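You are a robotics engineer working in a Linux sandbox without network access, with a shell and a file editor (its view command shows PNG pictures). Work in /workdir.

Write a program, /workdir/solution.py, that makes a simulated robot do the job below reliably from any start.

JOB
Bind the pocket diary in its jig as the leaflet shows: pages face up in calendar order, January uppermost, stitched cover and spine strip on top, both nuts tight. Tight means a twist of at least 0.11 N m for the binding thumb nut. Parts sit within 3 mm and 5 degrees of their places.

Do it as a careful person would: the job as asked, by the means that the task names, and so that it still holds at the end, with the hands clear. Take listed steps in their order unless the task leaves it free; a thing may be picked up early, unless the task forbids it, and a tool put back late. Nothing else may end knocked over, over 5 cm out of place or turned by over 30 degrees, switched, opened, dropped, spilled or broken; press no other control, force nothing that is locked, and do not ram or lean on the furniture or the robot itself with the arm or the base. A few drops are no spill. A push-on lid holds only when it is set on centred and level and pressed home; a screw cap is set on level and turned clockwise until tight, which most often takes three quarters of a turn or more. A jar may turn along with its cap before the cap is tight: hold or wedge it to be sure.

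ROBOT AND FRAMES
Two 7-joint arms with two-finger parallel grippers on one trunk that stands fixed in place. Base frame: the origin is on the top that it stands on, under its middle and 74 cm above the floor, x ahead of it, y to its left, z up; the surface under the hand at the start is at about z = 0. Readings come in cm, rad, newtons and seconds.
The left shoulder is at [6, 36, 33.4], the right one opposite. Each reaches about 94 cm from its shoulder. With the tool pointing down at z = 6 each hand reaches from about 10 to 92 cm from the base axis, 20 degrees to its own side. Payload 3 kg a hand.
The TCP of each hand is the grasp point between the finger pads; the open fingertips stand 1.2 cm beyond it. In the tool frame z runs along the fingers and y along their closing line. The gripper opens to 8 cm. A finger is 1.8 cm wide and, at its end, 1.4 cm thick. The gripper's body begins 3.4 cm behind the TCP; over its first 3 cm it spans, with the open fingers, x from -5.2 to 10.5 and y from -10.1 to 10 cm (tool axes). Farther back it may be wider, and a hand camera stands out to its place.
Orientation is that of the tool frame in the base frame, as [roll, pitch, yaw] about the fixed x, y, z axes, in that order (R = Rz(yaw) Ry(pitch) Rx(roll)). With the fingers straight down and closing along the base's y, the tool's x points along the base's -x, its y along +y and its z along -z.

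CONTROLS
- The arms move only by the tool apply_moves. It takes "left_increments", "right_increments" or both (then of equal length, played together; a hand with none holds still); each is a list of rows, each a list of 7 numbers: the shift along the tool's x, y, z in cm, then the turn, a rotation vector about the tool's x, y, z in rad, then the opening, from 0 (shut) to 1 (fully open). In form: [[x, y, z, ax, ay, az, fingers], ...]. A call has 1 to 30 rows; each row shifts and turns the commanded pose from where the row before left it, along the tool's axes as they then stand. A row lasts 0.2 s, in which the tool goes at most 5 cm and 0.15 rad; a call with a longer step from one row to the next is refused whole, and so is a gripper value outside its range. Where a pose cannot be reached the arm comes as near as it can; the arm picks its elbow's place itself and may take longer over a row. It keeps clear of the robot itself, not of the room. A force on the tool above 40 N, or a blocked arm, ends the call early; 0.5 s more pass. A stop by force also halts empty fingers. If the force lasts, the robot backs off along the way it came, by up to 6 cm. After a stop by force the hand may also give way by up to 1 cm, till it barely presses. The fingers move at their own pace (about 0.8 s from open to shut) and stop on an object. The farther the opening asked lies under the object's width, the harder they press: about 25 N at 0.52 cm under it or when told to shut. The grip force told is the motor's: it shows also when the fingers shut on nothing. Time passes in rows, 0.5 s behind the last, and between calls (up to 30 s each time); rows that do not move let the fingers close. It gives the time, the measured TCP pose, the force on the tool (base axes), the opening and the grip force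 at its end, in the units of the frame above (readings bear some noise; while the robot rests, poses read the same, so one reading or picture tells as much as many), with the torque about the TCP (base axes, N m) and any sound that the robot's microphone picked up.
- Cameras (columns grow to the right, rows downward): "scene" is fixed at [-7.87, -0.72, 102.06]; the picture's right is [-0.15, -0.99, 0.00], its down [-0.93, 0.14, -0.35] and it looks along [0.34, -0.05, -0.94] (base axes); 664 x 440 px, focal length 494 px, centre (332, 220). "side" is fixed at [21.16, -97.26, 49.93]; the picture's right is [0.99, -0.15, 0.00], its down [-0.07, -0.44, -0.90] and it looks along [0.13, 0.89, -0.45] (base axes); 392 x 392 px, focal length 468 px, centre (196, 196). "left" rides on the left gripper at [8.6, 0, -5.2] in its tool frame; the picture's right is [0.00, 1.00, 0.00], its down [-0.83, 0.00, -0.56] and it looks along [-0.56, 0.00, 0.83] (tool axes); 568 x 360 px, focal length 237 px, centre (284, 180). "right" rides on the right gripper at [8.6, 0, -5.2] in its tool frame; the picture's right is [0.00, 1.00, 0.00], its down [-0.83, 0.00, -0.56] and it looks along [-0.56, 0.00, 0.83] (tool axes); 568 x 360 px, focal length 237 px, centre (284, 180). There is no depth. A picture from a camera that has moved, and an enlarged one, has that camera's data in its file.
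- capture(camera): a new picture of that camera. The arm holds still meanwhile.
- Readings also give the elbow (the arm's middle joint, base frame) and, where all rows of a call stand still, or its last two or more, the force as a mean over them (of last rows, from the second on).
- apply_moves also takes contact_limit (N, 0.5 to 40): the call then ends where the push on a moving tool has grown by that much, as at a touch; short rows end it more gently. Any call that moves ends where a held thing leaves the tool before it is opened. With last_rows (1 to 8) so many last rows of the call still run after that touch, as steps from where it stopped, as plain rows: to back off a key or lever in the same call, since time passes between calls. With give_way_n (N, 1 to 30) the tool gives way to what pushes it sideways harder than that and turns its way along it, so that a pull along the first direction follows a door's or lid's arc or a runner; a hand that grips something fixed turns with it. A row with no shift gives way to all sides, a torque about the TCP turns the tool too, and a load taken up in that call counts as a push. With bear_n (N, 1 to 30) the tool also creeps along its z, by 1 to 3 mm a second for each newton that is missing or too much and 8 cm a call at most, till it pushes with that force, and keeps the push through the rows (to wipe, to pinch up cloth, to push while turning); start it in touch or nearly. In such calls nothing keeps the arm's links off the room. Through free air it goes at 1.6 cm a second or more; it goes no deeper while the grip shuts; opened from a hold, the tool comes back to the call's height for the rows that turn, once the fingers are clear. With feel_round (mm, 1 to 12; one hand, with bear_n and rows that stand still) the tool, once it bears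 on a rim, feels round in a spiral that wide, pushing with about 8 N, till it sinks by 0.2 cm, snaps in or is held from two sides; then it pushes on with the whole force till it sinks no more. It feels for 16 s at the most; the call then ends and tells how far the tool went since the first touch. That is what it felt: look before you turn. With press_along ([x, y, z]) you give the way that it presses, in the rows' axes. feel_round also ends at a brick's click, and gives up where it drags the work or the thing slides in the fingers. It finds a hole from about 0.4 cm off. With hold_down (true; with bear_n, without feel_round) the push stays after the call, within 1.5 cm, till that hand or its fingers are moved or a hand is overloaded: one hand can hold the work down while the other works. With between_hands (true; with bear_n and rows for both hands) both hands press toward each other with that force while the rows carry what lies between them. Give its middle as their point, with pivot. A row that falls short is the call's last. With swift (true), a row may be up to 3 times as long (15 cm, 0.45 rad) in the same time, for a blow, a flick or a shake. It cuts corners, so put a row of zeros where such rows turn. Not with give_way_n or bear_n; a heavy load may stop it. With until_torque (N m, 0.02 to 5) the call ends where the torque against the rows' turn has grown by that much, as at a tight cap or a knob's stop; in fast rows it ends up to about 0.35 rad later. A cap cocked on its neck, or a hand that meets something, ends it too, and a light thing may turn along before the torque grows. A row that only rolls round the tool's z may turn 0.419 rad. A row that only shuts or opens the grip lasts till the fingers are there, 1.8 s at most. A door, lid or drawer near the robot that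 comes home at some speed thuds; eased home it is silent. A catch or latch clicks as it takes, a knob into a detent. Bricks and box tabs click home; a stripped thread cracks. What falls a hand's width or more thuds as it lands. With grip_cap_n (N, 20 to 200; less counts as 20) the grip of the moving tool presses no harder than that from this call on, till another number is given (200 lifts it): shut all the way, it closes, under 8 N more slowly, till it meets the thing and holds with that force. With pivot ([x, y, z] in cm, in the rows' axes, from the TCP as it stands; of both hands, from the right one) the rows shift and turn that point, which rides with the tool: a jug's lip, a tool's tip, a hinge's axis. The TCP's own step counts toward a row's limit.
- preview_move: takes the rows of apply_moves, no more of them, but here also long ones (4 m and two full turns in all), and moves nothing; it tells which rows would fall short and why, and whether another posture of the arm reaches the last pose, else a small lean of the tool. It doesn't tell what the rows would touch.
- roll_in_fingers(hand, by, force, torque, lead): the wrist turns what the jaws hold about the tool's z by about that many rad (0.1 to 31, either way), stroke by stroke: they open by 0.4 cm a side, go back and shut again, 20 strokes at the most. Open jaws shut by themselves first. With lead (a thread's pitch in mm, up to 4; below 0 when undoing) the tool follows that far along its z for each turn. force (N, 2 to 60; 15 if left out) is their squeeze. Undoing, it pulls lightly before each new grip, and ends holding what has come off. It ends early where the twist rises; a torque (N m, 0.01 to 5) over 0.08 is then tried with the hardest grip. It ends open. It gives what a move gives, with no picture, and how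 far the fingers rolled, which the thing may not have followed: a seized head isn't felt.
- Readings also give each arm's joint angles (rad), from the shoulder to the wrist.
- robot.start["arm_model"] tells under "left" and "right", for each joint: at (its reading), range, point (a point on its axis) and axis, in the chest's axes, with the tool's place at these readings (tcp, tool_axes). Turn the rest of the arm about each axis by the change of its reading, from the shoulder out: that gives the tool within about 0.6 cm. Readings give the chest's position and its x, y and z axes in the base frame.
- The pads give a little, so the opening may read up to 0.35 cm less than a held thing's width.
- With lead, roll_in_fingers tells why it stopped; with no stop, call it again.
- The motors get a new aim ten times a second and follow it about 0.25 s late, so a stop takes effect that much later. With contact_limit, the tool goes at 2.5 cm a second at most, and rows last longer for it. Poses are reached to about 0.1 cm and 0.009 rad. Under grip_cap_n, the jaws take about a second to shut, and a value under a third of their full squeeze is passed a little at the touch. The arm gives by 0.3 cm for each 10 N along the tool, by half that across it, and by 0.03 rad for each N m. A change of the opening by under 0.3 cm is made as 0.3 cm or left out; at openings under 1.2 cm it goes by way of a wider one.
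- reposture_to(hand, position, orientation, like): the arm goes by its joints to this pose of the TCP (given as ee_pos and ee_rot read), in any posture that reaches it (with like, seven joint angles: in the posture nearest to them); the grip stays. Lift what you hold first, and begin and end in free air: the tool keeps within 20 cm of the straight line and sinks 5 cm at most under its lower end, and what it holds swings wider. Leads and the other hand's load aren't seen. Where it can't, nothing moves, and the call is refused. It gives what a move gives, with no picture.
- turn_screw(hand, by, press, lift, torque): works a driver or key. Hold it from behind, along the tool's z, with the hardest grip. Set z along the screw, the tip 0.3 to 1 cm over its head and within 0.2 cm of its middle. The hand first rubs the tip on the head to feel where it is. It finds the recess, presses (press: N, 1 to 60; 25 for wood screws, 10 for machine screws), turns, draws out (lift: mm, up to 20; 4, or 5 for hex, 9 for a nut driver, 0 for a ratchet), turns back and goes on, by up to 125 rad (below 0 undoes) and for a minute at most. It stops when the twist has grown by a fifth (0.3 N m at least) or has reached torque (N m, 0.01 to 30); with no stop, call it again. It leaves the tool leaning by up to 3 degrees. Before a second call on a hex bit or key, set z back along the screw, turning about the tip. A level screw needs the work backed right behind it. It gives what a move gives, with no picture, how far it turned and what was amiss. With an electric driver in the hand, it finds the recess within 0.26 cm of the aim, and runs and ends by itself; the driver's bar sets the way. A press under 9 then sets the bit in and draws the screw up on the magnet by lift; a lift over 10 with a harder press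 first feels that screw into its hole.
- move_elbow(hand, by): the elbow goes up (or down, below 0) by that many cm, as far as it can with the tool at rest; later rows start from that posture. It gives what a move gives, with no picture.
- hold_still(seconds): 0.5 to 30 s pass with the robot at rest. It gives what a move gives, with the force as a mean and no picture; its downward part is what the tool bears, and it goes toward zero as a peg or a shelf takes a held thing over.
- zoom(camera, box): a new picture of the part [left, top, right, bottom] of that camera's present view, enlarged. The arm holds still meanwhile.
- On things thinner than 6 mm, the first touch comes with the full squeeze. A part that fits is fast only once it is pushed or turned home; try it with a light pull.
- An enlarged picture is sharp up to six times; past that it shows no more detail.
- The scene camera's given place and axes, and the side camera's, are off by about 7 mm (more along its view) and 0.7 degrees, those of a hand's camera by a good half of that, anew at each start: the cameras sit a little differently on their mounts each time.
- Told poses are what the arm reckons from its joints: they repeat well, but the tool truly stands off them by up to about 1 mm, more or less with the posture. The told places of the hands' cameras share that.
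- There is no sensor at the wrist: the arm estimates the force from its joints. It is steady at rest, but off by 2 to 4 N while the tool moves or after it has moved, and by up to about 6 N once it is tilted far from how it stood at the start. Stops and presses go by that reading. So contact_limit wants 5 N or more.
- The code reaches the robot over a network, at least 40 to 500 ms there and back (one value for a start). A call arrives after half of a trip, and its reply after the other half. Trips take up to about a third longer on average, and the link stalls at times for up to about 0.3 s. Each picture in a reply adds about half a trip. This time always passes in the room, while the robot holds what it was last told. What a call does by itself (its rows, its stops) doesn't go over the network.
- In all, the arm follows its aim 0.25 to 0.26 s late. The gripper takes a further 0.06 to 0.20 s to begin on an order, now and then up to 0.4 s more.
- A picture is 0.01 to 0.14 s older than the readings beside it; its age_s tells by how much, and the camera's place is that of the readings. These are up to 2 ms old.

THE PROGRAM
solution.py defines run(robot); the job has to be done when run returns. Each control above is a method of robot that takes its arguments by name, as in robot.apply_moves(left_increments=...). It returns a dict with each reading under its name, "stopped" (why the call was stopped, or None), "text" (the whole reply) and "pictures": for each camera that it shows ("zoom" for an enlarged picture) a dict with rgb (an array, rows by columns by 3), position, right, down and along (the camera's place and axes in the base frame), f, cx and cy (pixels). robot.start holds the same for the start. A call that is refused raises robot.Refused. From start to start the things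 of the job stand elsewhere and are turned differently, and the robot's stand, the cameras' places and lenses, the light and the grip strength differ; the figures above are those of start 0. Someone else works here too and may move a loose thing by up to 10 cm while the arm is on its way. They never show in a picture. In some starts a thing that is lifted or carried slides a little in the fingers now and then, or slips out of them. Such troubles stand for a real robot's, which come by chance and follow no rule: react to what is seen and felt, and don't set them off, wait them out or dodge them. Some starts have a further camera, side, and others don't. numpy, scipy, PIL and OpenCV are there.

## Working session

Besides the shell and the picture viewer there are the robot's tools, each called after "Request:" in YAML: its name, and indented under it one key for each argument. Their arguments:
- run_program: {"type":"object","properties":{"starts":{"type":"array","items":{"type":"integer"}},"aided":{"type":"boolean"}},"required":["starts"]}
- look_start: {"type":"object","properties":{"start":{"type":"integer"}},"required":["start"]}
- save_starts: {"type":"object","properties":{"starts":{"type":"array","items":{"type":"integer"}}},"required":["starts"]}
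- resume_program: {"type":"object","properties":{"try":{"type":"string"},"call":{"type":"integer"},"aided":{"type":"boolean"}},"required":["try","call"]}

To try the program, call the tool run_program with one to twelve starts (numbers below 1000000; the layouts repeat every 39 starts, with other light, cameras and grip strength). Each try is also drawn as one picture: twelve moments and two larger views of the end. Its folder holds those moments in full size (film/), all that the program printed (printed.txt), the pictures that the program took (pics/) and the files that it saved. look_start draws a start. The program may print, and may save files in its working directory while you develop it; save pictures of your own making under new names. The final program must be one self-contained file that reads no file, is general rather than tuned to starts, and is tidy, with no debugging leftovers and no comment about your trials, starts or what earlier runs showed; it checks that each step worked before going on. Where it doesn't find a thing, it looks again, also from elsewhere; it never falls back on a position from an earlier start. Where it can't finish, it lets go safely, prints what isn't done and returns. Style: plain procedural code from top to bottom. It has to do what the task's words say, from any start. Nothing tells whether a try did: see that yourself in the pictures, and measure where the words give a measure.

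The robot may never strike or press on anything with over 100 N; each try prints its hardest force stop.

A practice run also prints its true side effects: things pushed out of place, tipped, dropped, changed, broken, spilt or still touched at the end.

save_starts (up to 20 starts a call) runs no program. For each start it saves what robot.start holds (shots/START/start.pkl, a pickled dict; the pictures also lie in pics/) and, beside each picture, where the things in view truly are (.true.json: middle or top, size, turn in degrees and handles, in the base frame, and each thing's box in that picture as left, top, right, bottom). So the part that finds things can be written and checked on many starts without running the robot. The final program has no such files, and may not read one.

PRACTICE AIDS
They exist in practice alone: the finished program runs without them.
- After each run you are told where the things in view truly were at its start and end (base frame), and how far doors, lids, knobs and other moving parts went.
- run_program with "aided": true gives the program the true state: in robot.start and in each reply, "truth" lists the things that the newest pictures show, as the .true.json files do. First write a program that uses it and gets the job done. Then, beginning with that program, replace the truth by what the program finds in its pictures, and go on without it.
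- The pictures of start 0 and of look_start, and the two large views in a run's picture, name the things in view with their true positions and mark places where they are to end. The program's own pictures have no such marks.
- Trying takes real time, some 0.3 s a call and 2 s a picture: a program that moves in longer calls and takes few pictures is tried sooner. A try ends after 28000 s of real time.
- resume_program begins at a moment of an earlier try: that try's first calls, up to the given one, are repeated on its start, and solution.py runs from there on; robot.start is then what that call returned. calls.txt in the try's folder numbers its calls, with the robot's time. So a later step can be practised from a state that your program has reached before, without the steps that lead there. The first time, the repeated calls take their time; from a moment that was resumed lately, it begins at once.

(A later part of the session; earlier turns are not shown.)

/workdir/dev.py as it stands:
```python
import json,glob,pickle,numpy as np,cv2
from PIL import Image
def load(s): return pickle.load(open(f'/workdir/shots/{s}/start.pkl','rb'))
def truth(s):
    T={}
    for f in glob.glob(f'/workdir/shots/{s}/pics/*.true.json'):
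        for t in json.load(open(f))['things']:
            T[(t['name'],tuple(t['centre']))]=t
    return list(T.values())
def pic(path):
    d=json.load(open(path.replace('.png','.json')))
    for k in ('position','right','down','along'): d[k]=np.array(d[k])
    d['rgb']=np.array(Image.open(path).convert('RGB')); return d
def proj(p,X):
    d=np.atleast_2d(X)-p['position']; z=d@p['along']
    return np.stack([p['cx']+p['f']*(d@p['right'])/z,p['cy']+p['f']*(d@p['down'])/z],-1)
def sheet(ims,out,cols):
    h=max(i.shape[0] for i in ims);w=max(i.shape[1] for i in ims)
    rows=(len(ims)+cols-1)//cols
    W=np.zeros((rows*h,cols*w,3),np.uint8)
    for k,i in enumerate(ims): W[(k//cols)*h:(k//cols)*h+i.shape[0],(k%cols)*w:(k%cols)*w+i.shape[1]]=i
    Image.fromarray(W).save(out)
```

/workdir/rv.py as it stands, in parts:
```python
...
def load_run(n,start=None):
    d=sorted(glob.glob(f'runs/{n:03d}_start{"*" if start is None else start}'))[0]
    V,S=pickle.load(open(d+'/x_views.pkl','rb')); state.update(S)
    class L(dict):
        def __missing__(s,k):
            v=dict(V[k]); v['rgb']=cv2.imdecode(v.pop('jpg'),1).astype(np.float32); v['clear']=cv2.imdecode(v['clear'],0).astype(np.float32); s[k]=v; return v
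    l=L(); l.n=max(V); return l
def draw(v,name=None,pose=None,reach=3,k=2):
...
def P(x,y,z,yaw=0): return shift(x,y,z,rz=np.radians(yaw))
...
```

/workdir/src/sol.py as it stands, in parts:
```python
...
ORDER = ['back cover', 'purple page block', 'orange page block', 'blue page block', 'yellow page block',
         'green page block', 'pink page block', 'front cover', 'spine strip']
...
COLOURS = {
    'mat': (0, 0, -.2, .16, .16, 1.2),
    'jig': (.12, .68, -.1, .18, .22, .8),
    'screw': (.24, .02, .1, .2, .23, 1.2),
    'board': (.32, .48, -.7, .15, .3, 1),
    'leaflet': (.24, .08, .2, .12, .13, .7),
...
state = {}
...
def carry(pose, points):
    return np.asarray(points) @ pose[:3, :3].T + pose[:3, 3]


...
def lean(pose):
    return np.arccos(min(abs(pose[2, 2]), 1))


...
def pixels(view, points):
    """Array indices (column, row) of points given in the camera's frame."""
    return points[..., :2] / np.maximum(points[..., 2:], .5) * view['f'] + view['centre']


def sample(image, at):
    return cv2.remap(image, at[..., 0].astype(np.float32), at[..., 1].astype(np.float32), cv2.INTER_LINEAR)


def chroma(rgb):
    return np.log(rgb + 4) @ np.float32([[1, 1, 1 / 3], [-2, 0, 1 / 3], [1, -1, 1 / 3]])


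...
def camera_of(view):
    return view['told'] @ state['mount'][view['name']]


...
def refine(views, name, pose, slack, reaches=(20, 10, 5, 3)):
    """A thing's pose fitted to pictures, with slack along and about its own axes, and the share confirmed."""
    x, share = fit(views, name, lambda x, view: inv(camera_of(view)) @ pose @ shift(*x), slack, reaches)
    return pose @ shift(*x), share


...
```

```bash
cd /workdir && grep -E 'mount|calib' runs/055_start211/log.txt | cut -c1-200; sed -n '296,372p' runs/055_start211/log.txt | sed 's/ q \[.*//; s/  */ /g' | cut -c1-170; sed -n '570,600p' runs/055_start211/log.txt | sed 's/ q \[.*//; s/  */ /g' | cut -c1-170
```

```text
39s c23   calib share 0.82 5
39s c23   mount [ 0.59 -0.27 -0.15] [-0.1  -0.01 -0.17] [31.67 9.98 -0.00 y0.3 l0.0] [-0.23  0.    4.84]
69s c41   calib share 0.85 5
69s c41   mount [ 0.11 -0.02 -0.19] [0.42 0.41 0.22] [31.55 10.02 -0.00 y-0.0 l0.0] [-0.26  0.06  4.98]
372s c248 fingers 7.0 -> 7.0 0.1 [31.84 9.91 6.59 y179.9 l0.3]
373s c249 = thread None
373s c250 refine (v91) jig ([31.61 10.02 -0.01 y-0.0 l0.0],0.88) d [ 0.06 -0. -0.01] 
373s c250 refine (v91) front ([31.57 9.98 5.19 y0.2 l0.4],0.92) d [-0.02 -0. -0.1 ] T[31.7, 10.0] z5.3 y0 l0
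373s c250 refine (v91) posts ([31.60 10.00 -0.01 y-0.1 l0.0],0.88) d [ 0.01 0.01 -0. ] 
373s c250 = is_seated True
373s c250 = stack None
373s c250 spot v1 nut None 
373s c250 spot v1 nut None 
373s c250 spot v1 nut None 
373s c250 spot v1 nut None 
373s c250 spot v1 nut None 
373s c250 spot v1 nut None 
373s c250 spot v1 nut None 
373s c250 spot v1 nut None 
373s c250 spot v1 nut None 
373s c250 spot v1 nut None 
373s c250 spot v1 nut None 
373s c250 spot v1 nut None 
373s c250 stack spine strip
373s c250 fetch spine strip
373s c250 spot v1 spine [35.75 -22.50 1.60 y0.0 l0.0] T[35.9, -22.5] z1.6 y1 l0
373s c250 pick spine strip [35.75 -22.50 1.60 y0.0 l0.0] None
395s c254 grip left [0. 0.] (0, True) previews 19
400s c256 spot v92 spine [35.75 -22.50 1.60 y0.0 l0.0] T[35.9, -22.5] z1.6 y1 l0
400s c256 refine (v92) spine ([35.87 -22.51 1.67 y0.8 l1.8],0.94) d [ 0.12 -0.01 0.07] T[35.9, -22.5] z1.6 y1 l0
400s c256 refine (v92) spine ([35.93 -22.51 1.60 y0.8 l0.0],0.91) d [ 0.07 -0. 0. ] T[35.9, -22.5] z1.6 y1 l0
400s c256 share 0.90
404s c258 refine (v92,v93) spine ([35.88 -22.52 1.67 y0.9 l1.9],0.94) d [-0.06 -0.01 0.07] T[35.9, -22.5] z1.6 y1 l0
404s c258 refine (v92,v93) spine ([35.97 -22.51 1.60 y0.9 l0.0],0.87) d [0.09 0. 0. ] T[35.9, -22.5] z1.6 y1 l0
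404s c258 share 0.87
408s c260 fingers 0 -> 1.4 36.3 [35.91 -22.46 2.51 y0.7 l0.3]
408s c260 = close_on True
408s c261 refine (v94) spine ([36.09 -22.44 1.60 y0.6 l0.0],0.70) d [0.12 0.07 0. ] T[35.9, -22.5] z1.6 y1 l0
410s c263 = pick [36.09 -22.44 1.60 y0.6 l0.0]
410s c263 = fetch [36.09 -22.44 1.60 y0.6 l0.0]
410s c263 thread spine strip
413s c265 refine (v95) spine ([31.55 11.88 9.17 y-0.2 l1.0],0.86) d [-0.06 -0.03 -0.24] T[31.4, 11.9] z9.2 y0 l0
413s c265 refine (v95) jig ([31.56 10.02 0.02 y-0.0 l0.0],0.91) d [ 0.01 -0. 0.02] 
415s c267 refine (v96) spine ([31.52 11.91 7.97 y0.3 l0.2],0.84) d [0. 0.04 0.02] T[31.4, 11.9] z8.0 y0 l1
415s c267 refine (v96) jig ([31.58 10.03 0.03 y-0.1 l0.0],0.87) d [0.03 0. 0.03] 
416s c269 refine (v97) spine ([31.68 11.87 7.44 y-0.3 l0.5],0.89) d [ 0.07 -0.01 -0.08] T[31.4, 11.9] z7.5 y0 l1
416s c269 refine (v97) jig ([31.57 10.01 0.02 y-0.1 l0.0],0.78) d [ 0.02 -0.01 0.02] 
417s c271 refine (v98) spine ([31.55 11.91 7.18 y-0.2 l0.2],0.89) d [-0.02 0.01 -0. ] T[31.3, 11.9] z7.3 y0 l0
417s c271 refine (v98) jig ([31.56 10.04 -0.01 y-0.0 l0.0],0.70) d [ 0.01 0.02 -0.01] 
417s c272 ! apply_moves stopped in row 4 (left hand): touch; the commanded [31.36, 11.88, 7.83] F [0.4, -0.8, 2.8] w 1.38 q 
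419s c273 refine (v99) spine ([31.59 11.88 6.66 y-0.3 l0.2],0.82) d [ 0.05 -0.04 0.04] T[31.3, 11.9] z6.8 y0 l0
420s c275 refine (v100) spine ([31.52 11.86 8.74 y-0.2 l0.7],0.90) d [-0.04 0.01 0.05] T[31.3, 11.9] z8.8 y0 l0
420s c275 refine (v100) jig ([31.57 10.00 0.01 y-0.0 l0.0],0.87) d [ 0.02 -0.02 0.01] 
422s c277 refine (v101) spine ([31.56 11.84 8.04 y0.3 l0.4],0.86) d [-0.04 -0. -0. ] T[31.4, 11.8] z8.1 y0 l1
422s c277 refine (v101) jig ([31.58 10.00 0.01 y-0.0 l0.0],0.85) d [ 0.03 -0.03 0.01] 
423s c279 refine (v102) spine ([31.55 11.96 7.49 y-0.3 l0.4],0.88) d [ 0.01 0.02 -0.02] T[31.4, 11.9] z7.5 y0 l1
423s c279 refine (v102) jig ([31.57 10.03 -0.01 y-0.0 l0.0],0.71) d [ 0.02 0. -0.01] 
424s c281 refine (v103) spine ([31.68 11.88 7.13 y-0.4 l0.2],0.84) d [ 0.07 0.03 -0.07] T[31.4, 11.8] z7.3 y0 l0
424s c281 refine (v103) jig ([31.56 10.05 -0.01 y-0.1 l0.0],0.68) d [ 0.01 0.02 -0.01] 
426s c283 refine (v104) spine ([31.55 11.94 7.26 y0.3 l0.4],0.91) d [-0.02 -0.04 0.01] T[31.3, 11.9] z7.4 y0 l1
426s c283 refine (v104) jig ([31.56 10.02 -0.00 y0.0 l0.0],0.67) d [ 0.01 -0. -0. ] 
427s c285 refine (v105) spine ([31.56 11.93 7.16 y0.2 l0.4],0.84) d [-0.01 0.03 0.05] T[31.3, 11.9] z7.3 y0 l0
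427s c285 refine (v105) jig ([31.55 10.03 0.01 y-0.0 l0.0],0.72) d [0. 0. 0.01] 
427s c286 ! apply_moves stopped in row 4 (left hand): touch; the commanded [31.38, 11.86, 7.82] F [-1.5, -0.4, 5.0] w 1.38 q 
429s c287 refine (v106) spine ([31.58 11.88 6.67 y-0.2 l0.1],0.81) d [ 0.01 -0.02 0. ] T[31.3, 11.8] z6.8 y0 l0
430s c289 refine (v107) spine ([31.46 11.87 8.70 y0.2 l0.8],0.82) d [-0.02 -0.02 0.02] T[31.3, 11.9] z8.8 y0 l0
430s c289 refine (v107) jig ([31.59 9.99 0.02 y-0.0 l0.0],0.90) d [ 0.04 -0.03 0.02] 
432s c291 refine (v108) spine ([31.50 12.00 8.07 y0.3 l0.2],0.81) d [-0.02 -0.01 -0. ] T[31.3, 12.0] z8.1 y0 l1
432s c291 refine (v108) jig ([31.57 10.00 0.01 y-0.1 l0.0],0.82) d [ 0.02 -0.03 0.01] 
433s c293 refine (v109) spine ([31.69 12.00 7.38 y-0.2 l0.4],0.89) d [ 0.01 0.03 -0.04] T[31.5, 12.0] z7.5 y0 l1
433s c293 refine (v109) jig ([31.54 10.03 -0.00 y-0.0 l0.0],0.70) d [-0.01 0. -0. ] 
434s c295 refine (v110) spine ([31.53 11.99 7.23 y-0.2 l0.4],0.88) d [-0. 0.01 0.03] T[31.3, 12.0] z7.3 y0 l1
434s c295 refine (v110) jig ([31.53 10.02 0.02 y-0.0 l0.0],0.71) d [-0.02 -0.01 0.02] 
434s c296 ! apply_moves stopped in row 4 (left hand): touch; the commanded [31.35, 11.94, 7.82] F [0.6, 1.1, 1.5] w 1.38 q 
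436s c297 refine (v111) spine ([31.55 11.98 6.66 y-0.2 l0.4],0.81) d [ 0.01 0.02 -0.03] T[31.3, 12.0] z6.8 y0 l1
437s c299 refine (v112) spine ([31.51 12.00 8.76 y-0.0 l0.7],0.86) d [-0.04 -0.03 0.03] T[31.3, 12.0] z8.9 y0 l0
437s c299 refine (v112) jig ([31.57 10.00 0.01 y-0.0 l0.0],0.90) d [ 0.02 -0.02 0.01] 
439s c301 refine (v113) spine ([31.56 11.75 7.98 y-0.1 l0.3],0.78) d [ 0.01 0.02 -0.03] T[31.3, 11.7] z8.0 y0 l1
439s c301 refine (v113) jig ([31.58 10.02 0.00 y-0.0 l0.0],0.87) d [ 0.03 -0. 0. ] 
440s c303 refine (v114) spine ([31.58 11.88 7.43 y-0.2 l0.5],0.84) d [ 0.08 0.02 -0.06] T[31.3, 11.8] z7.6 y0 l1
440s c303 refine (v114) jig ([31.57 10.05 -0.02 y-0.0 l0.0],0.68) d [ 0.02 0.03 -0.02] 
643s c497 refine (v194) spine ([31.54 11.98 8.84 y-0.1 l0.6],0.81) d [-0.02 0.02 0.06] T[31.3, 11.9] z8.9 y0 l0
643s c497 refine (v194) jig ([31.58 10.02 0.02 y-0.0 l0.0],0.89) d [ 0.03 -0. 0.02] 
645s c499 refine (v195) spine ([31.54 11.75 7.99 y-0.2 l0.2],0.86) d [-0.03 -0.01 -0.04] T[31.3, 11.7] z8.0 y0 l1
645s c499 refine (v195) jig ([31.55 10.03 0.03 y-0.1 l0.0],0.89) d [-0. 0.01 0.03] 
646s c501 refine (v196) spine ([31.57 11.84 7.51 y-0.1 l0.1],0.80) d [ 0.04 -0.02 -0.01] T[31.3, 11.8] z7.6 y0 l1
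646s c501 refine (v196) jig ([31.61 10.03 0.01 y-0.0 l0.0],0.78) d [0.06 0. 0.01] 
647s c503 refine (v197) spine ([31.71 11.75 7.16 y-0.2 l0.5],0.85) d [ 0.01 0.03 -0.03] T[31.4, 11.7] z7.3 y0 l1
647s c503 refine (v197) jig ([31.58 10.02 -0.01 y-0.0 l0.0],0.73) d [ 0.03 -0.01 -0.01] 
648s c505 refine (v198) spine ([31.62 11.86 7.09 y0.4 l0.2],0.84) d [ 0.02 -0.04 -0.05] T[31.3, 11.8] z7.3 y0 l0
648s c505 refine (v198) jig ([31.59 10.00 -0.01 y-0.1 l0.0],0.75) d [ 0.04 -0.02 -0.01] 
650s c507 refine (v199) spine ([31.61 11.77 7.24 y-0.1 l0.3],0.84) d [0.02 0.03 0.05] T[31.3, 11.7] z7.4 y0 l0
650s c507 refine (v199) jig ([31.61 10.02 0.00 y-0.1 l0.0],0.80) d [ 0.06 -0.01 0. ] 
650s c508 ! apply_moves stopped in row 5 (left hand): touch; the commanded [31.17, 11.75, 8.08] F [-0.7, 0.4, 0.7] w 1.38 q 
651s c509 refine (v200) spine ([31.46 11.75 6.66 y-0.1 l0.3],0.87) d [-0.09 -0.03 0.02] T[31.2, 11.7] z6.8 y0 l0
653s c511 refine (v201) spine ([31.53 11.67 8.83 y-0.2 l0.7],0.86) d [0. 0.01 0.05] T[31.3, 11.7] z8.9 y0 l1
653s c511 refine (v201) jig ([31.59 10.01 0.01 y-0.1 l0.0],0.89) d [ 0.04 -0.01 0.01] 
654s c513 refine (v202) spine ([31.58 11.92 7.98 y-0.3 l0.2],0.91) d [-0.03 0.02 -0.01] T[31.4, 11.9] z8.0 y0 l1
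654s c513 refine (v202) jig ([31.55 10.02 -0.01 y-0.0 l0.0],0.86) d [-0. -0. -0.01] 
656s c515 refine (v203) spine ([31.71 11.93 7.52 y0.2 l0.2],0.86) d [ 0.04 -0.02 0.04] T[31.5, 11.9] z7.6 y0 l1
656s c515 refine (v203) jig ([31.57 10.01 0.01 y-0.1 l0.0],0.76) d [ 0.02 -0.01 0.01] 
657s c517 refine (v204) spine ([31.65 11.92 7.13 y-0.2 l0.8],0.85) d [-0. 0.03 -0.06] T[31.4, 11.9] z7.2 y0 l1
657s c517 refine (v204) jig ([31.56 10.02 0.00 y-0.0 l0.0],0.65) d [ 0.01 -0. 0. ] 
659s c519 refine (v205) spine ([31.78 11.86 5.64 y-0.3 l1.4],0.74) d [ 0.06 -0.01 0.02] T[31.5, 11.8] z5.7 y0 l1
660s c520 fingers 2.7 -> 2.68 0.1 [31.39 11.84 7.01 y-0.3 l2.8]
662s c521 = thread None
662s c522 refine (v206) jig ([31.60 9.99 0.00 y-0.0 l0.0],0.82) d [ 0.05 -0.03 0. ] 
662s c522 refine (v206) spine ([31.52 11.82 5.48 y-0.3 l0.2],0.82) d [-0.07 -0.04 -0.12] T[31.5, 11.8] z5.6 y0 l0
662s c522 refine (v206) posts ([31.59 9.96 0.00 y-0.0 l0.0],0.62) d [-0. -0.01 -0. ] 
662s c522 = is_seated True
662s c522 = stack None
662s c522 survey
```

```bash
cd /workdir && cat > t34.py <<'E'
exec(open('rv.py').read().split("if __name__")[0])
V=load_run(55,211)
a=draw(V[98],'spine strip',P(31.55,11.91,7.18,-.2),k=3); b=draw(V[98],'spine strip',P(31.3,11.9,7.3,0),k=3)
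c=cv2.resize(V[98]['rgb'].astype(np.uint8),None,fx=3,fy=3,interpolation=cv2.INTER_CUBIC)
sheet([x[:,550:1150] for x in (c,a,b)],'view/a.png',3)
E
python3 t34.py
python3 - <<'E'
import glob,re,numpy as np
for f in sorted(glob.glob('/workdir/runs/0[45]*/log.txt')):
    t=open(f).read()
    if 'thread spine' not in t: continue
    seg=t[t.index('thread spine'):]
    seg=seg[:seg.index('= thread')] if '= thread' in seg else seg
    R=[[float(x) for x in m] for m in re.findall(r'spine  ?\(\[(\S+) (\S+) (\S+) y\S+ l\S+\],(\S+)\) d \[.*?\] T\[(\S+), (\S+)\] z(\S+)',seg)]
    J=[[float(x) for x in m] for m in re.findall(r'jig \(\[(\S+) (\S+) (\S+) y',seg)]
    R=np.array(R); J=np.array(J)
    if len(R)<3: continue
    j=J[:,:2].mean(0); jt=np.array([31.62 if j[0]>29 else 26.62, round(j[1]/5)*5])
    print(f.split('/')[3], len(R), np.round((R[1:,:3]-R[1:,4:7]).mean(0),2), 'jig',np.round(j-jt,2), 'tries',seg.count('touch;'))
E
```

```text
041_start21 6 [ 0.07 -0.11 -0.14] jig [-0.1  -0.16] tries 0
041_start33 6 [-0.05 -0.01  0.02] jig [-0.09  0.01] tries 0
041_start41 5 [ 0.09 -0.03 -0.04] jig [-0.02 -0.03] tries 0
041_start7 7 [-0.04 -0.05 -0.06] jig [-0.14 -0.  ] tries 0
041_start8 5 [ 0.09 -0.06 -0.06] jig [ 0.02 -0.06] tries 0
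041_start9 5 [-0.02 -0.   -0.02] jig [-0.13  0.03] tries 0
043_start10 6 [ 0.17 -0.06 -0.1 ] jig [ 0.   -0.05] tries 0
043_start12 7 [ 0.   -0.05 -0.07] jig [-0.12 -0.02] tries 0
043_start15 39 [ 0.06 -0.02 -0.02] jig [-0.04  0.03] tries 5
043_start16 6 [ 0.03  0.03 -0.03] jig [-0.05  0.04] tries 0
043_start18 5 [-0.08 -0.04 -0.04] jig [-0.19 -0.01] tries 0
043_start20 5 [ 0.13 -0.02 -0.09] jig [0.04 0.01] tries 0
043_start22 8 [ 0.11  0.15 -0.  ] jig [0.01 0.12] tries 0
043_start24 5 [-0.04  0.05 -0.08] jig [-0.14  0.01] tries 0
043_start41 5 [ 0.05  0.02 -0.02] jig [-0.04 -0.01] tries 0
043_start8 13 [ 0.16 -0.08 -0.08] jig [ 0.   -0.07] tries 1
044_start42 5 [-0.01  0.01 -0.06] jig [-0.09  0.05] tries 0
044_start43 5 [ 0.02  0.03 -0.07] jig [-0.1   0.04] tries 0
044_start50 5 [ 0.06  0.08 -0.07] jig [-0.01  0.06] tries 0
044_start62 5 [ 0.04 -0.02 -0.07] jig [-0.05 -0.01] tries 0
044_start64 5 [ 0.12  0.   -0.06] jig [-0.03 -0.05] tries 0
044_start65 6 [ 0.02  0.08 -0.05] jig [-0.1  0.1] tries 0
044_start66 5 [ 0.02 -0.01 -0.02] jig [-0.07 -0.02] tries 0
044_start67 6 [-0.05  0.07 -0.02] jig [-0.06  0.04] tries 0
044_start70 6 [-0.02 -0.07 -0.09] jig [-0.11 -0.05] tries 0
044_start71 6 [ 0.02 -0.04 -0.05] jig [-0.07 -0.08] tries 0
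044_start73 5 [-0.03  0.04 -0.05] jig [-0.09  0.08] tries 0
044_start75 16 [0.08 0.12 0.04] jig [-0.17  0.13] tries 1
048_start77 6 [ 0.06  0.07 -0.06] jig [-0.09  0.04] tries 0
052_start45 5 [ 0.03 -0.04 -0.05] jig [-0.02 -0.08] tries 0
053_start31 5 [ 0.14 -0.03 -0.05] jig [ 0.05 -0.01] tries 0
053_start45 6 [ 0.03 -0.1  -0.02] jig [ 0.   -0.09] tries 0
053_start59 8 [ 0.22 -0.02 -0.04] jig [ 0.   -0.03] tries 0
053_start6 7 [ 0.03  0.06 -0.04] jig [-0.01  0.04] tries 0
053_start70 5 [-0.03 -0.07 -0.08] jig [-0.14 -0.07] tries 0
053_start82 6 [ 0.01  0.07 -0.03] jig [-0.08  0.11] tries 0
055_start202 32 [ 0.31 -0.   -0.11] jig [-0.05  0.01] tries 4
055_start203 6 [-0.02 -0.02 -0.04] jig [-0.08 -0.03] tries 0
055_start204 5 [-0.01 -0.11 -0.04] jig [-0.14 -0.04] tries 0
055_start205 5 [0.11 0.01 0.02] jig [0.01 0.02] tries 0
055_start206 10 [ 0.2   0.   -0.06] jig [-0.06  0.06] tries 1
055_start207 6 [ 0.14 -0.07 -0.11] jig [-0.   -0.06] tries 0
055_start208 6 [ 0.09  0.05 -0.05] jig [-0.01  0.06] tries 0
055_start209 5 [ 0.07  0.03 -0.02] jig [-0.03  0.  ] tries 0
055_start210 5 [ 0.12 -0.09 -0.07] jig [ 0.02 -0.04] tries 0
055_start211 37 [ 0.22  0.02 -0.1 ] jig [-0.06  0.02] tries 6
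055_start53 5 [-0.06  0.01 -0.  ] jig [-0.09 -0.01] tries 0
```

View /workdir/view/a.png

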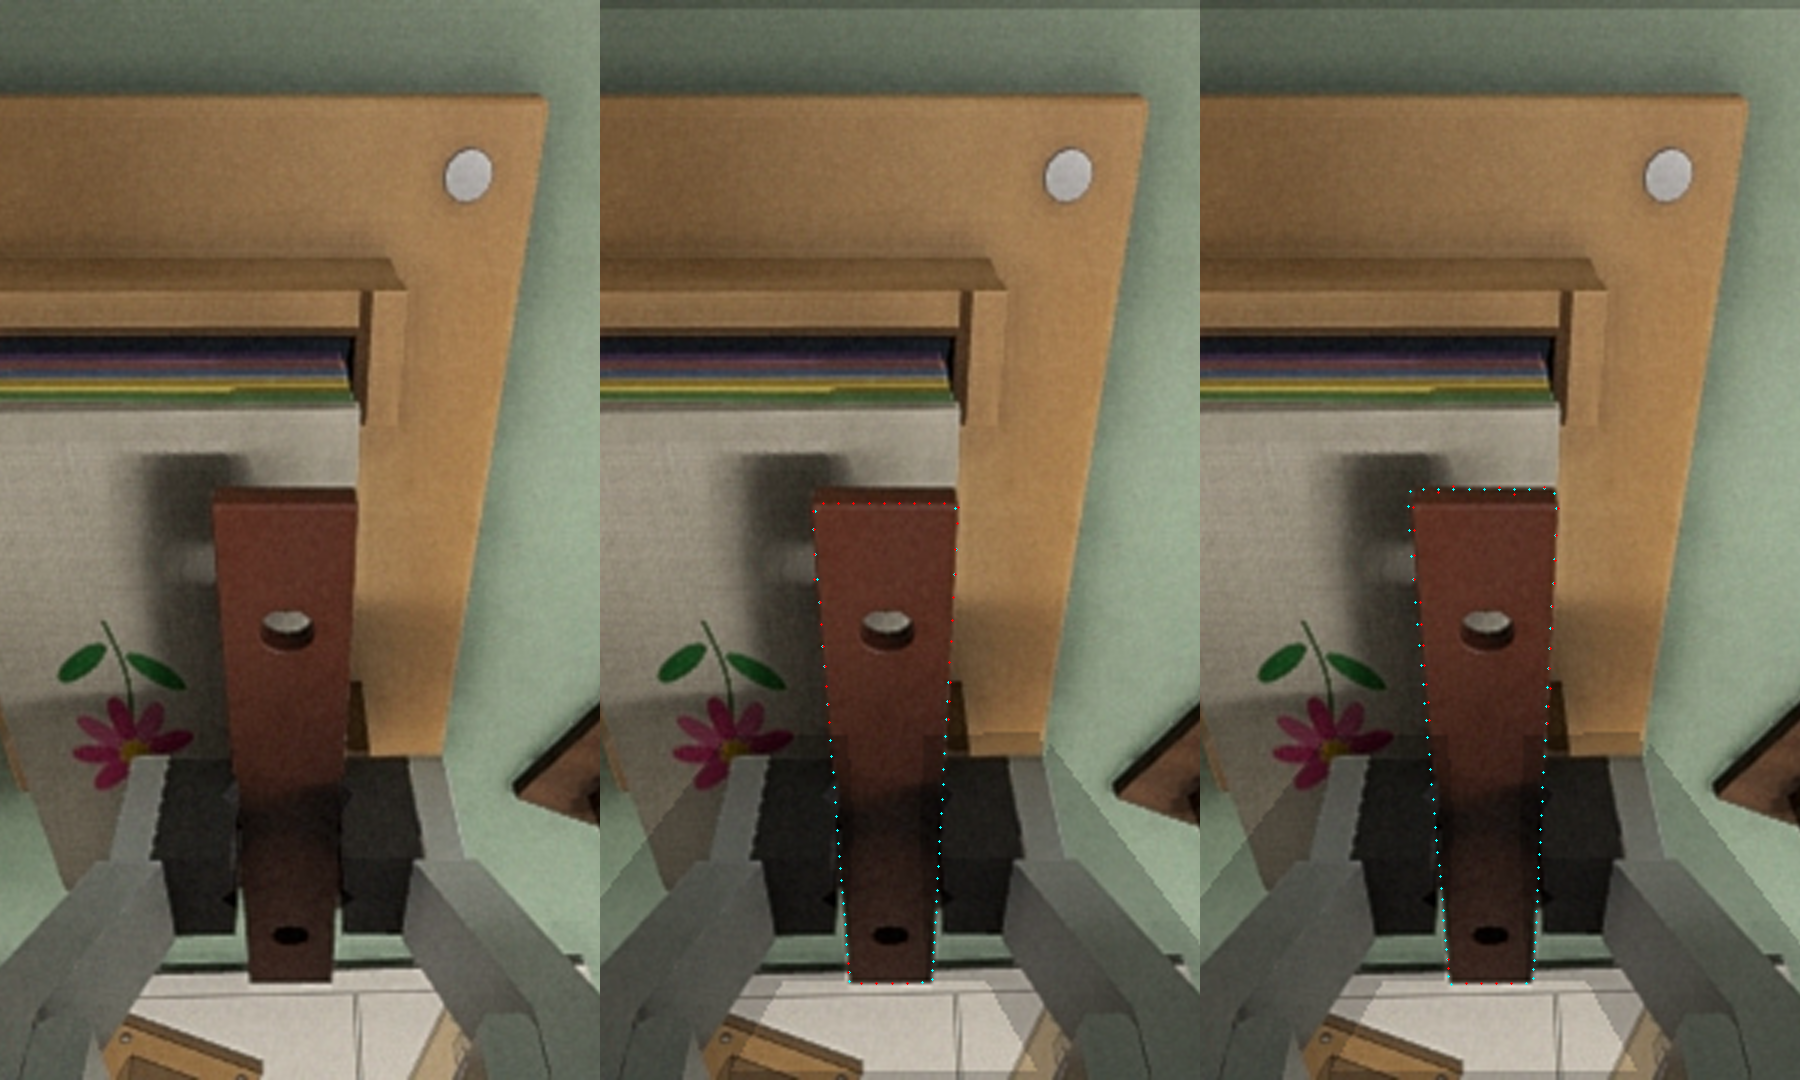

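```bash
cd /workdir && python3 - <<'E'
import glob,re,numpy as np,collections
S=collections.defaultdict(list)
for f in sorted(glob.glob('/workdir/runs/0[45]*/log.txt')):
    t=open(f).read()
    for m in re.finditer(r'thread (\w+).*?= thread',t,re.S):
        seg=m.group(0); nm=m.group(1)
        R=np.array([[float(x) for x in m] for m in re.findall(nm[:5]+r'\w* +\(\[(\S+) (\S+) (\S+) y\S+ l\S+\],(\S+)\) d \[.*?\] T\[(\S+), (\S+)\] z(\S+)',seg)])
        J=np.array([[float(x) for x in m] for m in re.findall(r'jig \(\[(\S+) (\S+) (\S+) y',seg)])
        if len(R)<4 or len(J)<3: continue
        j=J[1:,:2].mean(0); jt=np.array([31.62 if j[0]>29 else 26.62, round(j[1]/5)*5])
        S[nm].append([*((R[1:-1,:2]-R[1:-1,4:6]).mean(0)-(j-jt)), seg.count('touch;'), len(J)])
for k,v in S.items():
    v=np.array(v); print(k,len(v),'mean',v[:,:2].mean(0).round(2),'sd',v[:,:2].std(0).round(2),'max',abs(v[:,:2]).max(0).round(2),'touch',(v[:,2]>0).sum(),(v[:,2]>1).sum(),'retry',(v[:,3]>7).sum())
E
cat > t35.py <<'E'
exec(open('rv.py').read().split("if __name__")[0])
import re
D=[]
for f in sorted(glob.glob('runs/0[45]*/log.txt')):
    t=open(f).read()
    if 'thread spine' not in t or not glob.glob(f.replace('log.txt','x_views.pkl')): continue
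    seg=t[t.index('thread spine'):]; seg=seg[:seg.index('= thread')] if '= thread' in seg else seg
    M=re.findall(r'\(v(\d+)\) spine +\(\[(\S+) (\S+) (\S+) y(\S+) l\S+\],\S+\) d \[.*?\] T\[(\S+), (\S+)\] z(\S+)',seg)[1:4]
    J=np.array([[float(x) for x in m] for m in re.findall(r'jig \(\[(\S+) (\S+) (\S+) y',seg)])
    if len(M)<3: continue
    j=J[1:4,:2].mean(0); jt=np.array([31.62 if j[0]>29 else 26.62, round(j[1]/5)*5])
    V=load_run(int(f[5:8]),f.split('start')[1].split('/')[0])
    D.append(dict(id=f[5:-8],state={k:state[k] for k in ('mat','mount')},jb=j-jt,views=[(V[int(m[0])],np.array(m[1:],float)) for m in M]))
pickle.dump(D,open('/tmp/strip.pkl','wb'))
for d in D:
    state.update(d['state']); v,m=d['views'][-1]
    pose=P(m[4]+d['jb'][0],m[5]+d['jb'][1],m[6]-.03,m[3]); T=inv(camera_of(v))@pose
    s=-1 if carry(T,[-5,0,0])[2]<carry(T,[5,0,0])[2] else 1
    c=lambda p: np.median(chroma(sample(v['rgb'],pixels(v,carry(T,[[p[0],y,p[1]] for y in np.linspace(-.5,.5,9)]))[None]))[0],0)-state['mat'][v['name']]
    print(d['id'],'end',c((5*s,.2)),'top',c((4.3*s,.4)),'far',c((-4.5*s,.4)),'bg',c((5.5*s,0)))
E
python3 t35.py
```

```text
purple 49 mean [0.05 0.01] sd [0.04 0.03] max [0.13 0.07] touch 2 0 retry 2
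orange 49 mean [0.05 0.01] sd [0.04 0.03] max [0.12 0.13] touch 2 0 retry 2
yellow 49 mean [ 0.06 -0.  ] sd [0.04 0.03] max [0.13 0.11] touch 0 0 retry 0
green 49 mean [ 0.07 -0.  ] sd [0.02 0.03] max [0.13 0.12] touch 0 0 retry 0
front 49 mean [0.05 0.  ] sd [0.05 0.03] max [0.13 0.09] touch 7 2 retry 7
spine 49 mean [ 0.12 -0.01] sd [0.07 0.03] max [0.37 0.07] touch 8 5 retry 8
041_start21 end [ 0.254  0.193 -0.037] top [ 0.554  0.769 -0.661] far [ 0.42   0.467 -0.872] bg [0.214 0.129 0.203]
041_start33 end [ 0.306  0.474 -0.455] top [ 0.562  0.64  -0.407] far [ 0.296  0.043 -3.318] bg [0.216 0.125 0.447]
041_start41 end [ 0.381  0.556 -0.651] top [ 0.549  0.77  -0.693] far [ 0.426  0.456 -0.979] bg [0.196 0.13  0.183]
041_start7 end [ 0.406  0.609 -0.779] top [ 0.631  0.796 -0.848] far [ 0.447  0.491 -0.93 ] bg [ 0.199  0.142 -0.009]
041_start8 end [ 0.41   0.85  -1.047] top [ 0.604  0.76  -0.764] far [ 0.416  0.472 -1.04 ] bg [0.214 0.133 0.042]
041_start9 end [ 0.309  0.42  -0.557] top [ 0.545  0.684 -0.754] far [ 0.45   0.472 -0.778] bg [0.212 0.132 0.084]
043_start10 end [ 0.353  0.444 -0.559] top [ 0.561  0.731 -0.716] far [ 0.434  0.379 -0.889] bg [0.206 0.117 0.119]
043_start12 end [ 0.37   0.832 -0.984] top [ 0.542  0.754 -0.849] far [ 0.439  0.503 -0.993] bg [0.192 0.131 0.064]
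043_start15 end [ 0.337  0.768 -1.008] top [ 0.545  0.764 -0.73 ] far [ 0.461  0.495 -1.047] bg [0.204 0.127 0.04 ]
043_start16 end [ 0.362  0.586 -0.926] top [ 0.568  0.752 -0.759] far [ 0.43   0.481 -1.076] bg [0.199 0.121 0.093]
043_start18 end [ 0.317  0.277 -0.086] top [ 0.557  0.751 -0.621] far [ 0.482  0.455 -0.814] bg [0.21  0.107 0.237]
043_start20 end [ 0.495  0.872 -0.88 ] top [ 0.555  0.8   -0.881] far [ 0.445  0.447 -0.834] bg [ 0.215  0.14  -0.081]
043_start22 end [ 0.334  0.75  -1.106] top [ 0.616  0.783 -0.921] far [ 0.435  0.536 -1.213] bg [ 0.221  0.138 -0.128]
043_start24 end [ 0.419  0.754 -0.955] top [ 0.569  0.711 -0.832] far [ 0.414  0.422 -0.866] bg [ 0.193  0.131 -0.069]
043_start41 end [ 0.338  0.39  -0.377] top [ 0.571  0.701 -0.552] far [ 0.429  0.468 -0.846] bg [0.215 0.131 0.262]
043_start8 end [ 0.329  0.631 -0.922] top [ 0.576  0.743 -0.722] far [ 0.47   0.475 -1.025] bg [0.214 0.132 0.1  ]
044_start42 end [ 0.327  0.395 -0.56 ] top [ 0.535  0.748 -0.721] far [ 0.458  0.513 -1.107] bg [0.203 0.112 0.216]
044_start43 end [ 0.284  0.256 -0.047] top [ 0.537  0.743 -0.671] far [ 0.406  0.447 -0.822] bg [0.216 0.13  0.215]
044_start50 end [ 0.465  0.796 -0.877] top [ 0.601  0.689 -0.84 ] far [ 0.427  0.471 -0.831] bg [ 0.207  0.12  -0.035]
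044_start62 end [ 0.366  0.524 -0.576] top [ 0.593  0.716 -0.728] far [ 0.506  0.47  -0.916] bg [0.209 0.115 0.157]
044_start64 end [ 0.251  0.167 -0.029] top [ 0.578  0.745 -0.829] far [ 0.402  0.428 -0.866] bg [0.189 0.125 0.099]
044_start65 end [0.246 0.144 0.188] top [ 0.584  0.707 -0.635] far [ 0.431  0.451 -0.891] bg [0.222 0.121 0.265]
044_start66 end [ 0.256  0.178 -0.072] top [ 0.568  0.77  -0.761] far [ 0.428  0.457 -1.169] bg [0.216 0.118 0.171]
044_start67 end [ 0.34   0.309 -0.247] top [ 0.558  0.634 -0.551] far [ 0.478  0.556 -1.201] bg [0.186 0.14  0.104]
044_start70 end [ 0.261  0.213 -0.08 ] top [ 0.562  0.703 -0.725] far [ 0.328 -0.09  -3.187] bg [0.236 0.216 0.196]
044_start71 end [ 0.353  0.379 -0.511] top [ 0.594  0.734 -0.627] far [ 0.44   0.45  -0.868] bg [0.221 0.12  0.227]
044_start73 end [ 0.42   0.777 -0.813] top [ 0.569  0.718 -0.764] far [ 0.449  0.451 -0.882] bg [0.201 0.125 0.092]
044_start75 end [ 0.284  0.452 -1.133] top [ 0.536  0.671 -0.906] far [ 0.419  0.43  -1.037] bg [ 0.177  0.135 -0.21 ]
048_start77 end [ 0.286  0.231 -0.133] top [ 0.548  0.739 -0.6  ] far [ 0.482  0.497 -0.914] bg [0.225 0.11  0.259]
052_start45 end [ 0.33   0.544 -0.735] top [ 0.572  0.647 -0.663] far [ 0.5    0.559 -1.039] bg [0.211 0.125 0.142]
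053_start31 end [ 0.424  0.818 -0.899] top [ 0.537  0.778 -0.88 ] far [ 0.455  0.5   -0.89 ] bg [0.2   0.114 0.032]
053_start45 end [ 0.335  0.429 -0.52 ] top [ 0.532  0.646 -0.699] far [ 0.48   0.599 -1.133] bg [0.206 0.137 0.1  ]
053_start59 end [ 0.403  0.749 -0.956] top [ 0.568  0.703 -0.877] far [ 0.438  0.454 -1.001] bg [ 0.191  0.132 -0.08 ]
053_start6 end [0.227 0.13  0.146] top [ 0.556  0.674 -0.64 ] far [ 0.502  0.615 -0.998] bg [0.196 0.13  0.21 ]
053_start70 end [ 0.366  0.747 -0.711] top [ 0.555  0.751 -0.662] far [ 0.455  0.474 -0.81 ] bg [0.209 0.124 0.211]
053_start82 end [ 0.302  0.657 -0.952] top [ 0.554  0.734 -0.887] far [ 0.437  0.446 -0.992] bg [ 0.186  0.121 -0.026]
055_start202 end [ 0.244  0.238 -0.726] top [ 0.546  0.642 -0.982] far [ 0.412  0.447 -1.058] bg [ 0.2    0.131 -0.187]
055_start203 end [ 0.38   0.753 -0.927] top [ 0.589  0.748 -0.68 ] far [ 0.461  0.514 -0.944] bg [0.217 0.133 0.166]
055_start204 end [ 0.266  0.208 -0.248] top [ 0.541  0.742 -0.814] far [ 0.456  0.438 -0.976] bg [0.199 0.121 0.012]
055_start205 end [ 0.298  0.255 -0.269] top [ 0.61   0.774 -0.829] far [ 0.479  0.503 -1.108] bg [0.221 0.121 0.046]
055_start206 end [ 0.239  0.165 -0.317] top [ 0.542  0.752 -0.828] far [ 0.461  0.509 -1.092] bg [ 0.22   0.133 -0.032]
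055_start207 end [ 0.34   0.434 -0.376] top [ 0.581  0.741 -0.717] far [ 0.451  0.512 -0.867] bg [0.202 0.12  0.2  ]
055_start208 end [ 0.387  0.892 -1.033] top [ 0.564  0.768 -0.762] far [ 0.409  0.463 -0.979] bg [0.195 0.136 0.023]
055_start209 end [ 0.262  0.169 -0.052] top [ 0.55   0.746 -0.67 ] far [ 0.452  0.479 -0.869] bg [0.22  0.119 0.203]
055_start210 end [ 0.459  0.712 -0.816] top [ 0.548  0.716 -0.636] far [ 0.387  0.426 -0.852] bg [0.198 0.117 0.149]
055_start211 end [ 0.336  0.782 -1.291] top [ 0.546  0.778 -0.911] far [ 0.43   0.491 -1.209] bg [ 0.182  0.122 -0.001]
055_start53 end [ 0.447  0.861 -0.852] top [ 0.556  0.728 -0.693] far [ 0.464  0.511 -1.015] bg [0.199 0.126 0.158]
```

```bash
cd /workdir && cat > t36.py <<'E'
exec(open('rv.py').read().split("if __name__")[0])
D=pickle.load(open('/tmp/strip.pkl','rb'))
for col in [COLOURS['spine strip'],(.47,.68,-.85,.3,.42,1.2),(.45,.7,-.9,.25,.4,1),(.45,.7,-.9,.35,.45,1),(.45,.68,-.8,.22,.38,1),(.48,.68,-.75,.19,.38,1)]:
    COLOURS['spine strip']=col; E=[]
    for d in D:
        state.update(d['state']); e=[]
        for v,m in d['views']:
            p,s=refine([v],'spine strip',P(*m[:4]),(1,.1,.5,.02,.2,.01),(10,5,3))
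            e.append([*(p[:2,3]-m[4:6]-d['jb']),p[2,3]-m[6],s])
        E.append(np.mean(e,0))
    E=np.array(E); print(col,'mean',E.mean(0),'sd',E.std(0),'max',abs(E[:,:3]).max(0),E[:,3].min(),[D[i]['id'] for i in np.argsort(-abs(E[:,0]))[:2]])
E
python3 t36.py
```

```text
(0.55, 0.66, -0.65, 0.14, 0.38, 1) mean [ 0.127 -0.009 -0.047  0.883] sd [0.082 0.032 0.037 0.051] max [0.406 0.067 0.156] 0.7692313427405364 ['055_start206', '055_start202']
(0.47, 0.68, -0.85, 0.3, 0.42, 1.2) mean [ 0.097 -0.008 -0.039  0.952] sd [0.041 0.032 0.042 0.025] max [0.204 0.067 0.153] 0.8854435146817633 ['055_start206', '041_start21']
(0.45, 0.7, -0.9, 0.25, 0.4, 1) mean [ 0.096 -0.008 -0.039  0.944] sd [0.042 0.032 0.042 0.026] max [0.204 0.067 0.154] 0.8659717186381948 ['055_start206', '041_start21']
(0.45, 0.7, -0.9, 0.35, 0.45, 1) mean [ 0.096 -0.008 -0.038  0.944] sd [0.042 0.032 0.042 0.026] max [0.204 0.067 0.155] 0.8955712360363491 ['055_start206', '041_start21']
(0.45, 0.68, -0.8, 0.22, 0.38, 1) mean [ 0.092 -0.007 -0.035  0.939] sd [0.043 0.032 0.041 0.028] max [0.204 0.067 0.101] 0.8724715989271528 ['055_start206', '055_start202']
(0.48, 0.68, -0.75, 0.19, 0.38, 1) mean [ 0.096 -0.008 -0.039  0.939] sd [0.041 0.032 0.042 0.028] max [0.2   0.067 0.152] 0.8730029203457875 ['055_start206', '041_start21']
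```

```bash
cd /workdir && cat > t37.py <<'E'
exec(open('rv.py').read().split("if __name__")[0])
import re
D=[]
for f in sorted(glob.glob('runs/0[45]*/log.txt')):
    t=open(f).read()
    if not glob.glob(f.replace('log.txt','x_views.pkl')) or '= thread' not in t: continue
    V=load_run(int(f[5:8]),f.split('start')[1].split('/')[0])
    for mm in re.finditer(r'thread ([a-z ]+)\n.*?= thread',t,re.S):
        seg=mm.group(0); name=mm.group(1)
        M=re.findall(r'\(v(\d+)\) '+name[:4]+r'[\w ]* +\(\[(\S+) (\S+) (\S+) y(\S+) l\S+\],\S+\) d \[.*?\] T\[(\S+), (\S+)\] z(\S+)',seg)[1:4]
        J=np.array([[float(x) for x in m] for m in re.findall(r'jig \(\[(\S+) (\S+) (\S+) y',seg)])
        if len(M)<3 or len(J)<4: continue
        j=J[1:4,:2].mean(0); jt=np.array([31.62 if j[0]>29 else 26.62, round(j[1]/5)*5])
        vs=[]
        for m in M:
            v=dict(V[int(m[0])]); v['rgb']=v['rgb'].astype(np.uint8); v['clear']=v['clear'].astype(np.uint8); v.pop('truth'); vs.append((v,np.array(m[1:],float)))
        D.append(dict(id=f[5:-8],name=name,state={k:state[k] for k in ('mat','mount')},jb=j-jt,views=vs,touch=seg.count('touch;'),n=len(J)))
pickle.dump(D,open('/tmp/held.pkl','wb')); print(len(D))
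E
python3 t37.py; cat > t38.py <<'E'
exec(open('rv.py').read().split("if __name__")[0])
D=pickle.load(open('/tmp/held.pkl','rb'))
def ev(name,show=0,tag=''):
    E=[];I=[]
    for d in D:
        if d['name']!=name: continue
        state.update(d['state']); e=[]
        for v,m in d['views']:
            v=dict(v,rgb=v['rgb'].astype(np.float32),clear=v['clear'].astype(np.float32))
            p,s=refine([v],name,P(*m[:4]),(1,.1,.5,.02,.2,.01),(10,5,3))
            e.append([*(p[:2,3]-m[4:6]-d['jb']),p[2,3]-m[6],s,np.sign(-v['tool'][0,0]),np.degrees(lean(v['tool'])),d['touch']])
        E.append(np.mean(e,0)); I.append(d['id'])
    E=np.array(E)
    for s in (1,-1):
        A=E[E[:,4]==s]
        if len(A): print(name[:6],tag,s,len(A),'mean',A[:,:4].mean(0),'sd',A[:,:4].std(0),'max',abs(A[:,:3]).max(0))
    for i in range(len(E)):
        if show and E[i,6]>0: print('   ',I[i],E[i])
if __name__=='__main__':
    COLOURS['spine strip']=(.47,.68,-.8,.22,.38,1)
    for n in ORDER: ev(n,1)
E
python3 t38.py
```

```text
441
back c  1 49 mean [0.106 0.003 0.015 0.911] sd [0.029 0.025 0.034 0.03 ] max [0.158 0.06  0.089]
    041_start21 [ 0.141  0.01  -0.021  0.922  1.     0.557  1.   ]
    041_start41 [0.113 0.    0.034 0.903 1.    0.663 1.   ]
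    041_start7 [0.073 0.004 0.039 0.936 1.    0.645 1.   ]
    041_start8 [ 0.042 -0.004  0.02   0.935  1.     0.66   1.   ]
    041_start9 [ 0.104  0.003 -0.005  0.921  1.     0.279  1.   ]
    043_start12 [ 0.118 -0.057  0.056  0.942  1.     0.686  1.   ]
    043_start15 [ 0.064 -0.021  0.007  0.918  1.     0.598  1.   ]
    043_start20 [ 0.115 -0.02   0.054  0.925  1.     0.611  1.   ]
    043_start22 [ 0.087 -0.009 -0.001  0.935  1.     0.408  1.   ]
    043_start24 [ 0.114  0.031 -0.     0.932  1.     0.638  1.   ]
    043_start8 [0.018 0.015 0.028 0.93  1.    0.607 1.   ]
    044_start42 [0.081 0.02  0.059 0.888 1.    0.666 1.   ]
    044_start43 [ 0.131 -0.014  0.081  0.94   1.     0.596  1.   ]
    044_start62 [ 0.123 -0.007  0.01   0.937  1.     0.396  1.   ]
    044_start64 [0.158 0.01  0.088 0.912 1.    1.115 1.   ]
    044_start65 [ 0.122 -0.034 -0.064  0.884  1.     0.263  1.   ]
    044_start66 [0.09  0.008 0.035 0.9   1.    0.637 1.   ]
    044_start71 [0.141 0.044 0.048 0.918 1.    0.992 1.   ]
    044_start73 [ 0.136 -0.053  0.016  0.916  1.     0.629  1.   ]
    048_start45 [0.094 0.06  0.025 0.9   1.    0.382 1.   ]
    048_start77 [ 0.152 -0.002  0.023  0.932  1.     0.553  1.   ]
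    053_start31 [ 0.141 -0.008 -0.     0.898  1.     0.474  1.   ]
    053_start45 [0.095 0.03  0.05  0.919 1.    0.629 1.   ]
    053_start59 [0.115 0.022 0.028 0.924 1.    0.499 1.   ]
    053_start70 [ 0.058 -0.007 -0.035  0.899  1.     0.349  1.   ]
    055_start203 [0.106 0.028 0.034 0.913 1.    0.765 1.   ]
    055_start205 [0.092 0.016 0.017 0.921 1.    0.485 1.   ]
    055_start206 [ 0.11  -0.002  0.011  0.843  1.     0.727  1.   ]
    055_start207 [0.13  0.055 0.017 0.915 1.    0.853 1.   ]
purple  1 48 mean [ 0.058  0.009 -0.012  0.983] sd [0.036 0.031 0.029 0.019] max [0.129 0.072 0.087]
purple  -1 1 mean [-0.025  0.007  0.039  0.996] sd [0. 0. 0. 0.] max [0.025 0.007 0.039]
    044_start66 [-0.025  0.007  0.039  0.996 -1.     0.629  1.   ]
    044_start73 [0.096 0.008 0.004 0.994 1.    0.353 1.   ]
orange  1 48 mean [ 0.052  0.003 -0.01   0.973] sd [0.037 0.036 0.025 0.03 ] max [0.128 0.134 0.063]
orange  -1 1 mean [-0.045  0.044  0.034  0.871] sd [0. 0. 0. 0.] max [0.045 0.044 0.034]
    043_start12 [-0.068 -0.134  0.029  0.965  1.     0.439  1.   ]
    053_start31 [ 0.105 -0.038 -0.035  0.996  1.     0.32   1.   ]
blue p  1 49 mean [ 0.065  0.003 -0.02   0.986] sd [0.038 0.029 0.027 0.022] max [0.139 0.061 0.069]
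    041_start33 [ 0.112 -0.018 -0.031  0.855  1.    14.649  1.   ]
yellow  1 48 mean [ 0.065 -0.006 -0.016  0.982] sd [0.031 0.034 0.026 0.012] max [0.124 0.111 0.073]
yellow  -1 1 mean [-0.075  0.055 -0.015  0.977] sd [0. 0. 0. 0.] max [0.075 0.055 0.015]
green   1 49 mean [ 0.073 -0.    -0.011  0.979] sd [0.027 0.035 0.033 0.023] max [0.129 0.123 0.114]
pink p  1 49 mean [ 0.062 -0.003 -0.019  0.983] sd [0.043 0.033 0.031 0.014] max [0.132 0.102 0.094]
    041_start33 [ 0.087  0.004 -0.049  0.991  1.     0.281  1.   ]
    043_start16 [ 0.061 -0.005 -0.023  0.997  1.     0.309  1.   ]
    055_start206 [ 0.072  0.048 -0.025  0.989  1.     0.34   1.   ]
front   1 43 mean [ 0.06   0.004 -0.016  0.776] sd [0.037 0.035 0.031 0.074] max [0.123 0.09  0.081]
front   -1 6 mean [-0.062 -0.005 -0.031  0.948] sd [0.022 0.016 0.012 0.026] max [0.102 0.029 0.048]
    043_start12 [ 0.084 -0.09  -0.065  0.879  1.     0.398  1.   ]
    043_start16 [-0.102  0.003 -0.031  0.964 -1.     0.833  5.   ]
    043_start18 [-0.087  0.042  0.081  0.827  1.     0.662  2.   ]
    044_start43 [ 0.045 -0.003 -0.032  0.847  1.     0.332  1.   ]
    044_start71 [-0.075 -0.029 -0.023  0.977 -1.     0.401  1.   ]
    044_start73 [ 0.093 -0.054 -0.039  0.718  1.     0.516  1.   ]
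    055_start211 [-0.063 -0.005 -0.032  0.897 -1.     0.596  1.   ]
spine   1 49 mean [ 0.096 -0.008 -0.04   0.942] sd [0.041 0.031 0.041 0.026] max [0.199 0.067 0.154]
    043_start15 [ 0.079 -0.065  0.027  0.882  1.     0.715  5.   ]
    043_start8 [ 0.125 -0.014 -0.061  0.907  1.     0.42   1.   ]
    044_start75 [ 0.068 -0.021  0.081  0.953  1.     0.895  1.   ]
    055_start202 [ 0.172 -0.032 -0.065  0.924  1.     0.359  4.   ]
    055_start206 [ 0.199 -0.062 -0.021  0.943  1.     0.77   1.   ]
    055_start211 [ 0.078 -0.025 -0.041  0.964  1.     0.577  6.   ]
    055_start211 [ 0.114  0.018 -0.071  0.939  1.     0.32   6.   ]
    055_start211 [ 0.097 -0.013 -0.045  0.918  1.     0.882  4.   ]
```

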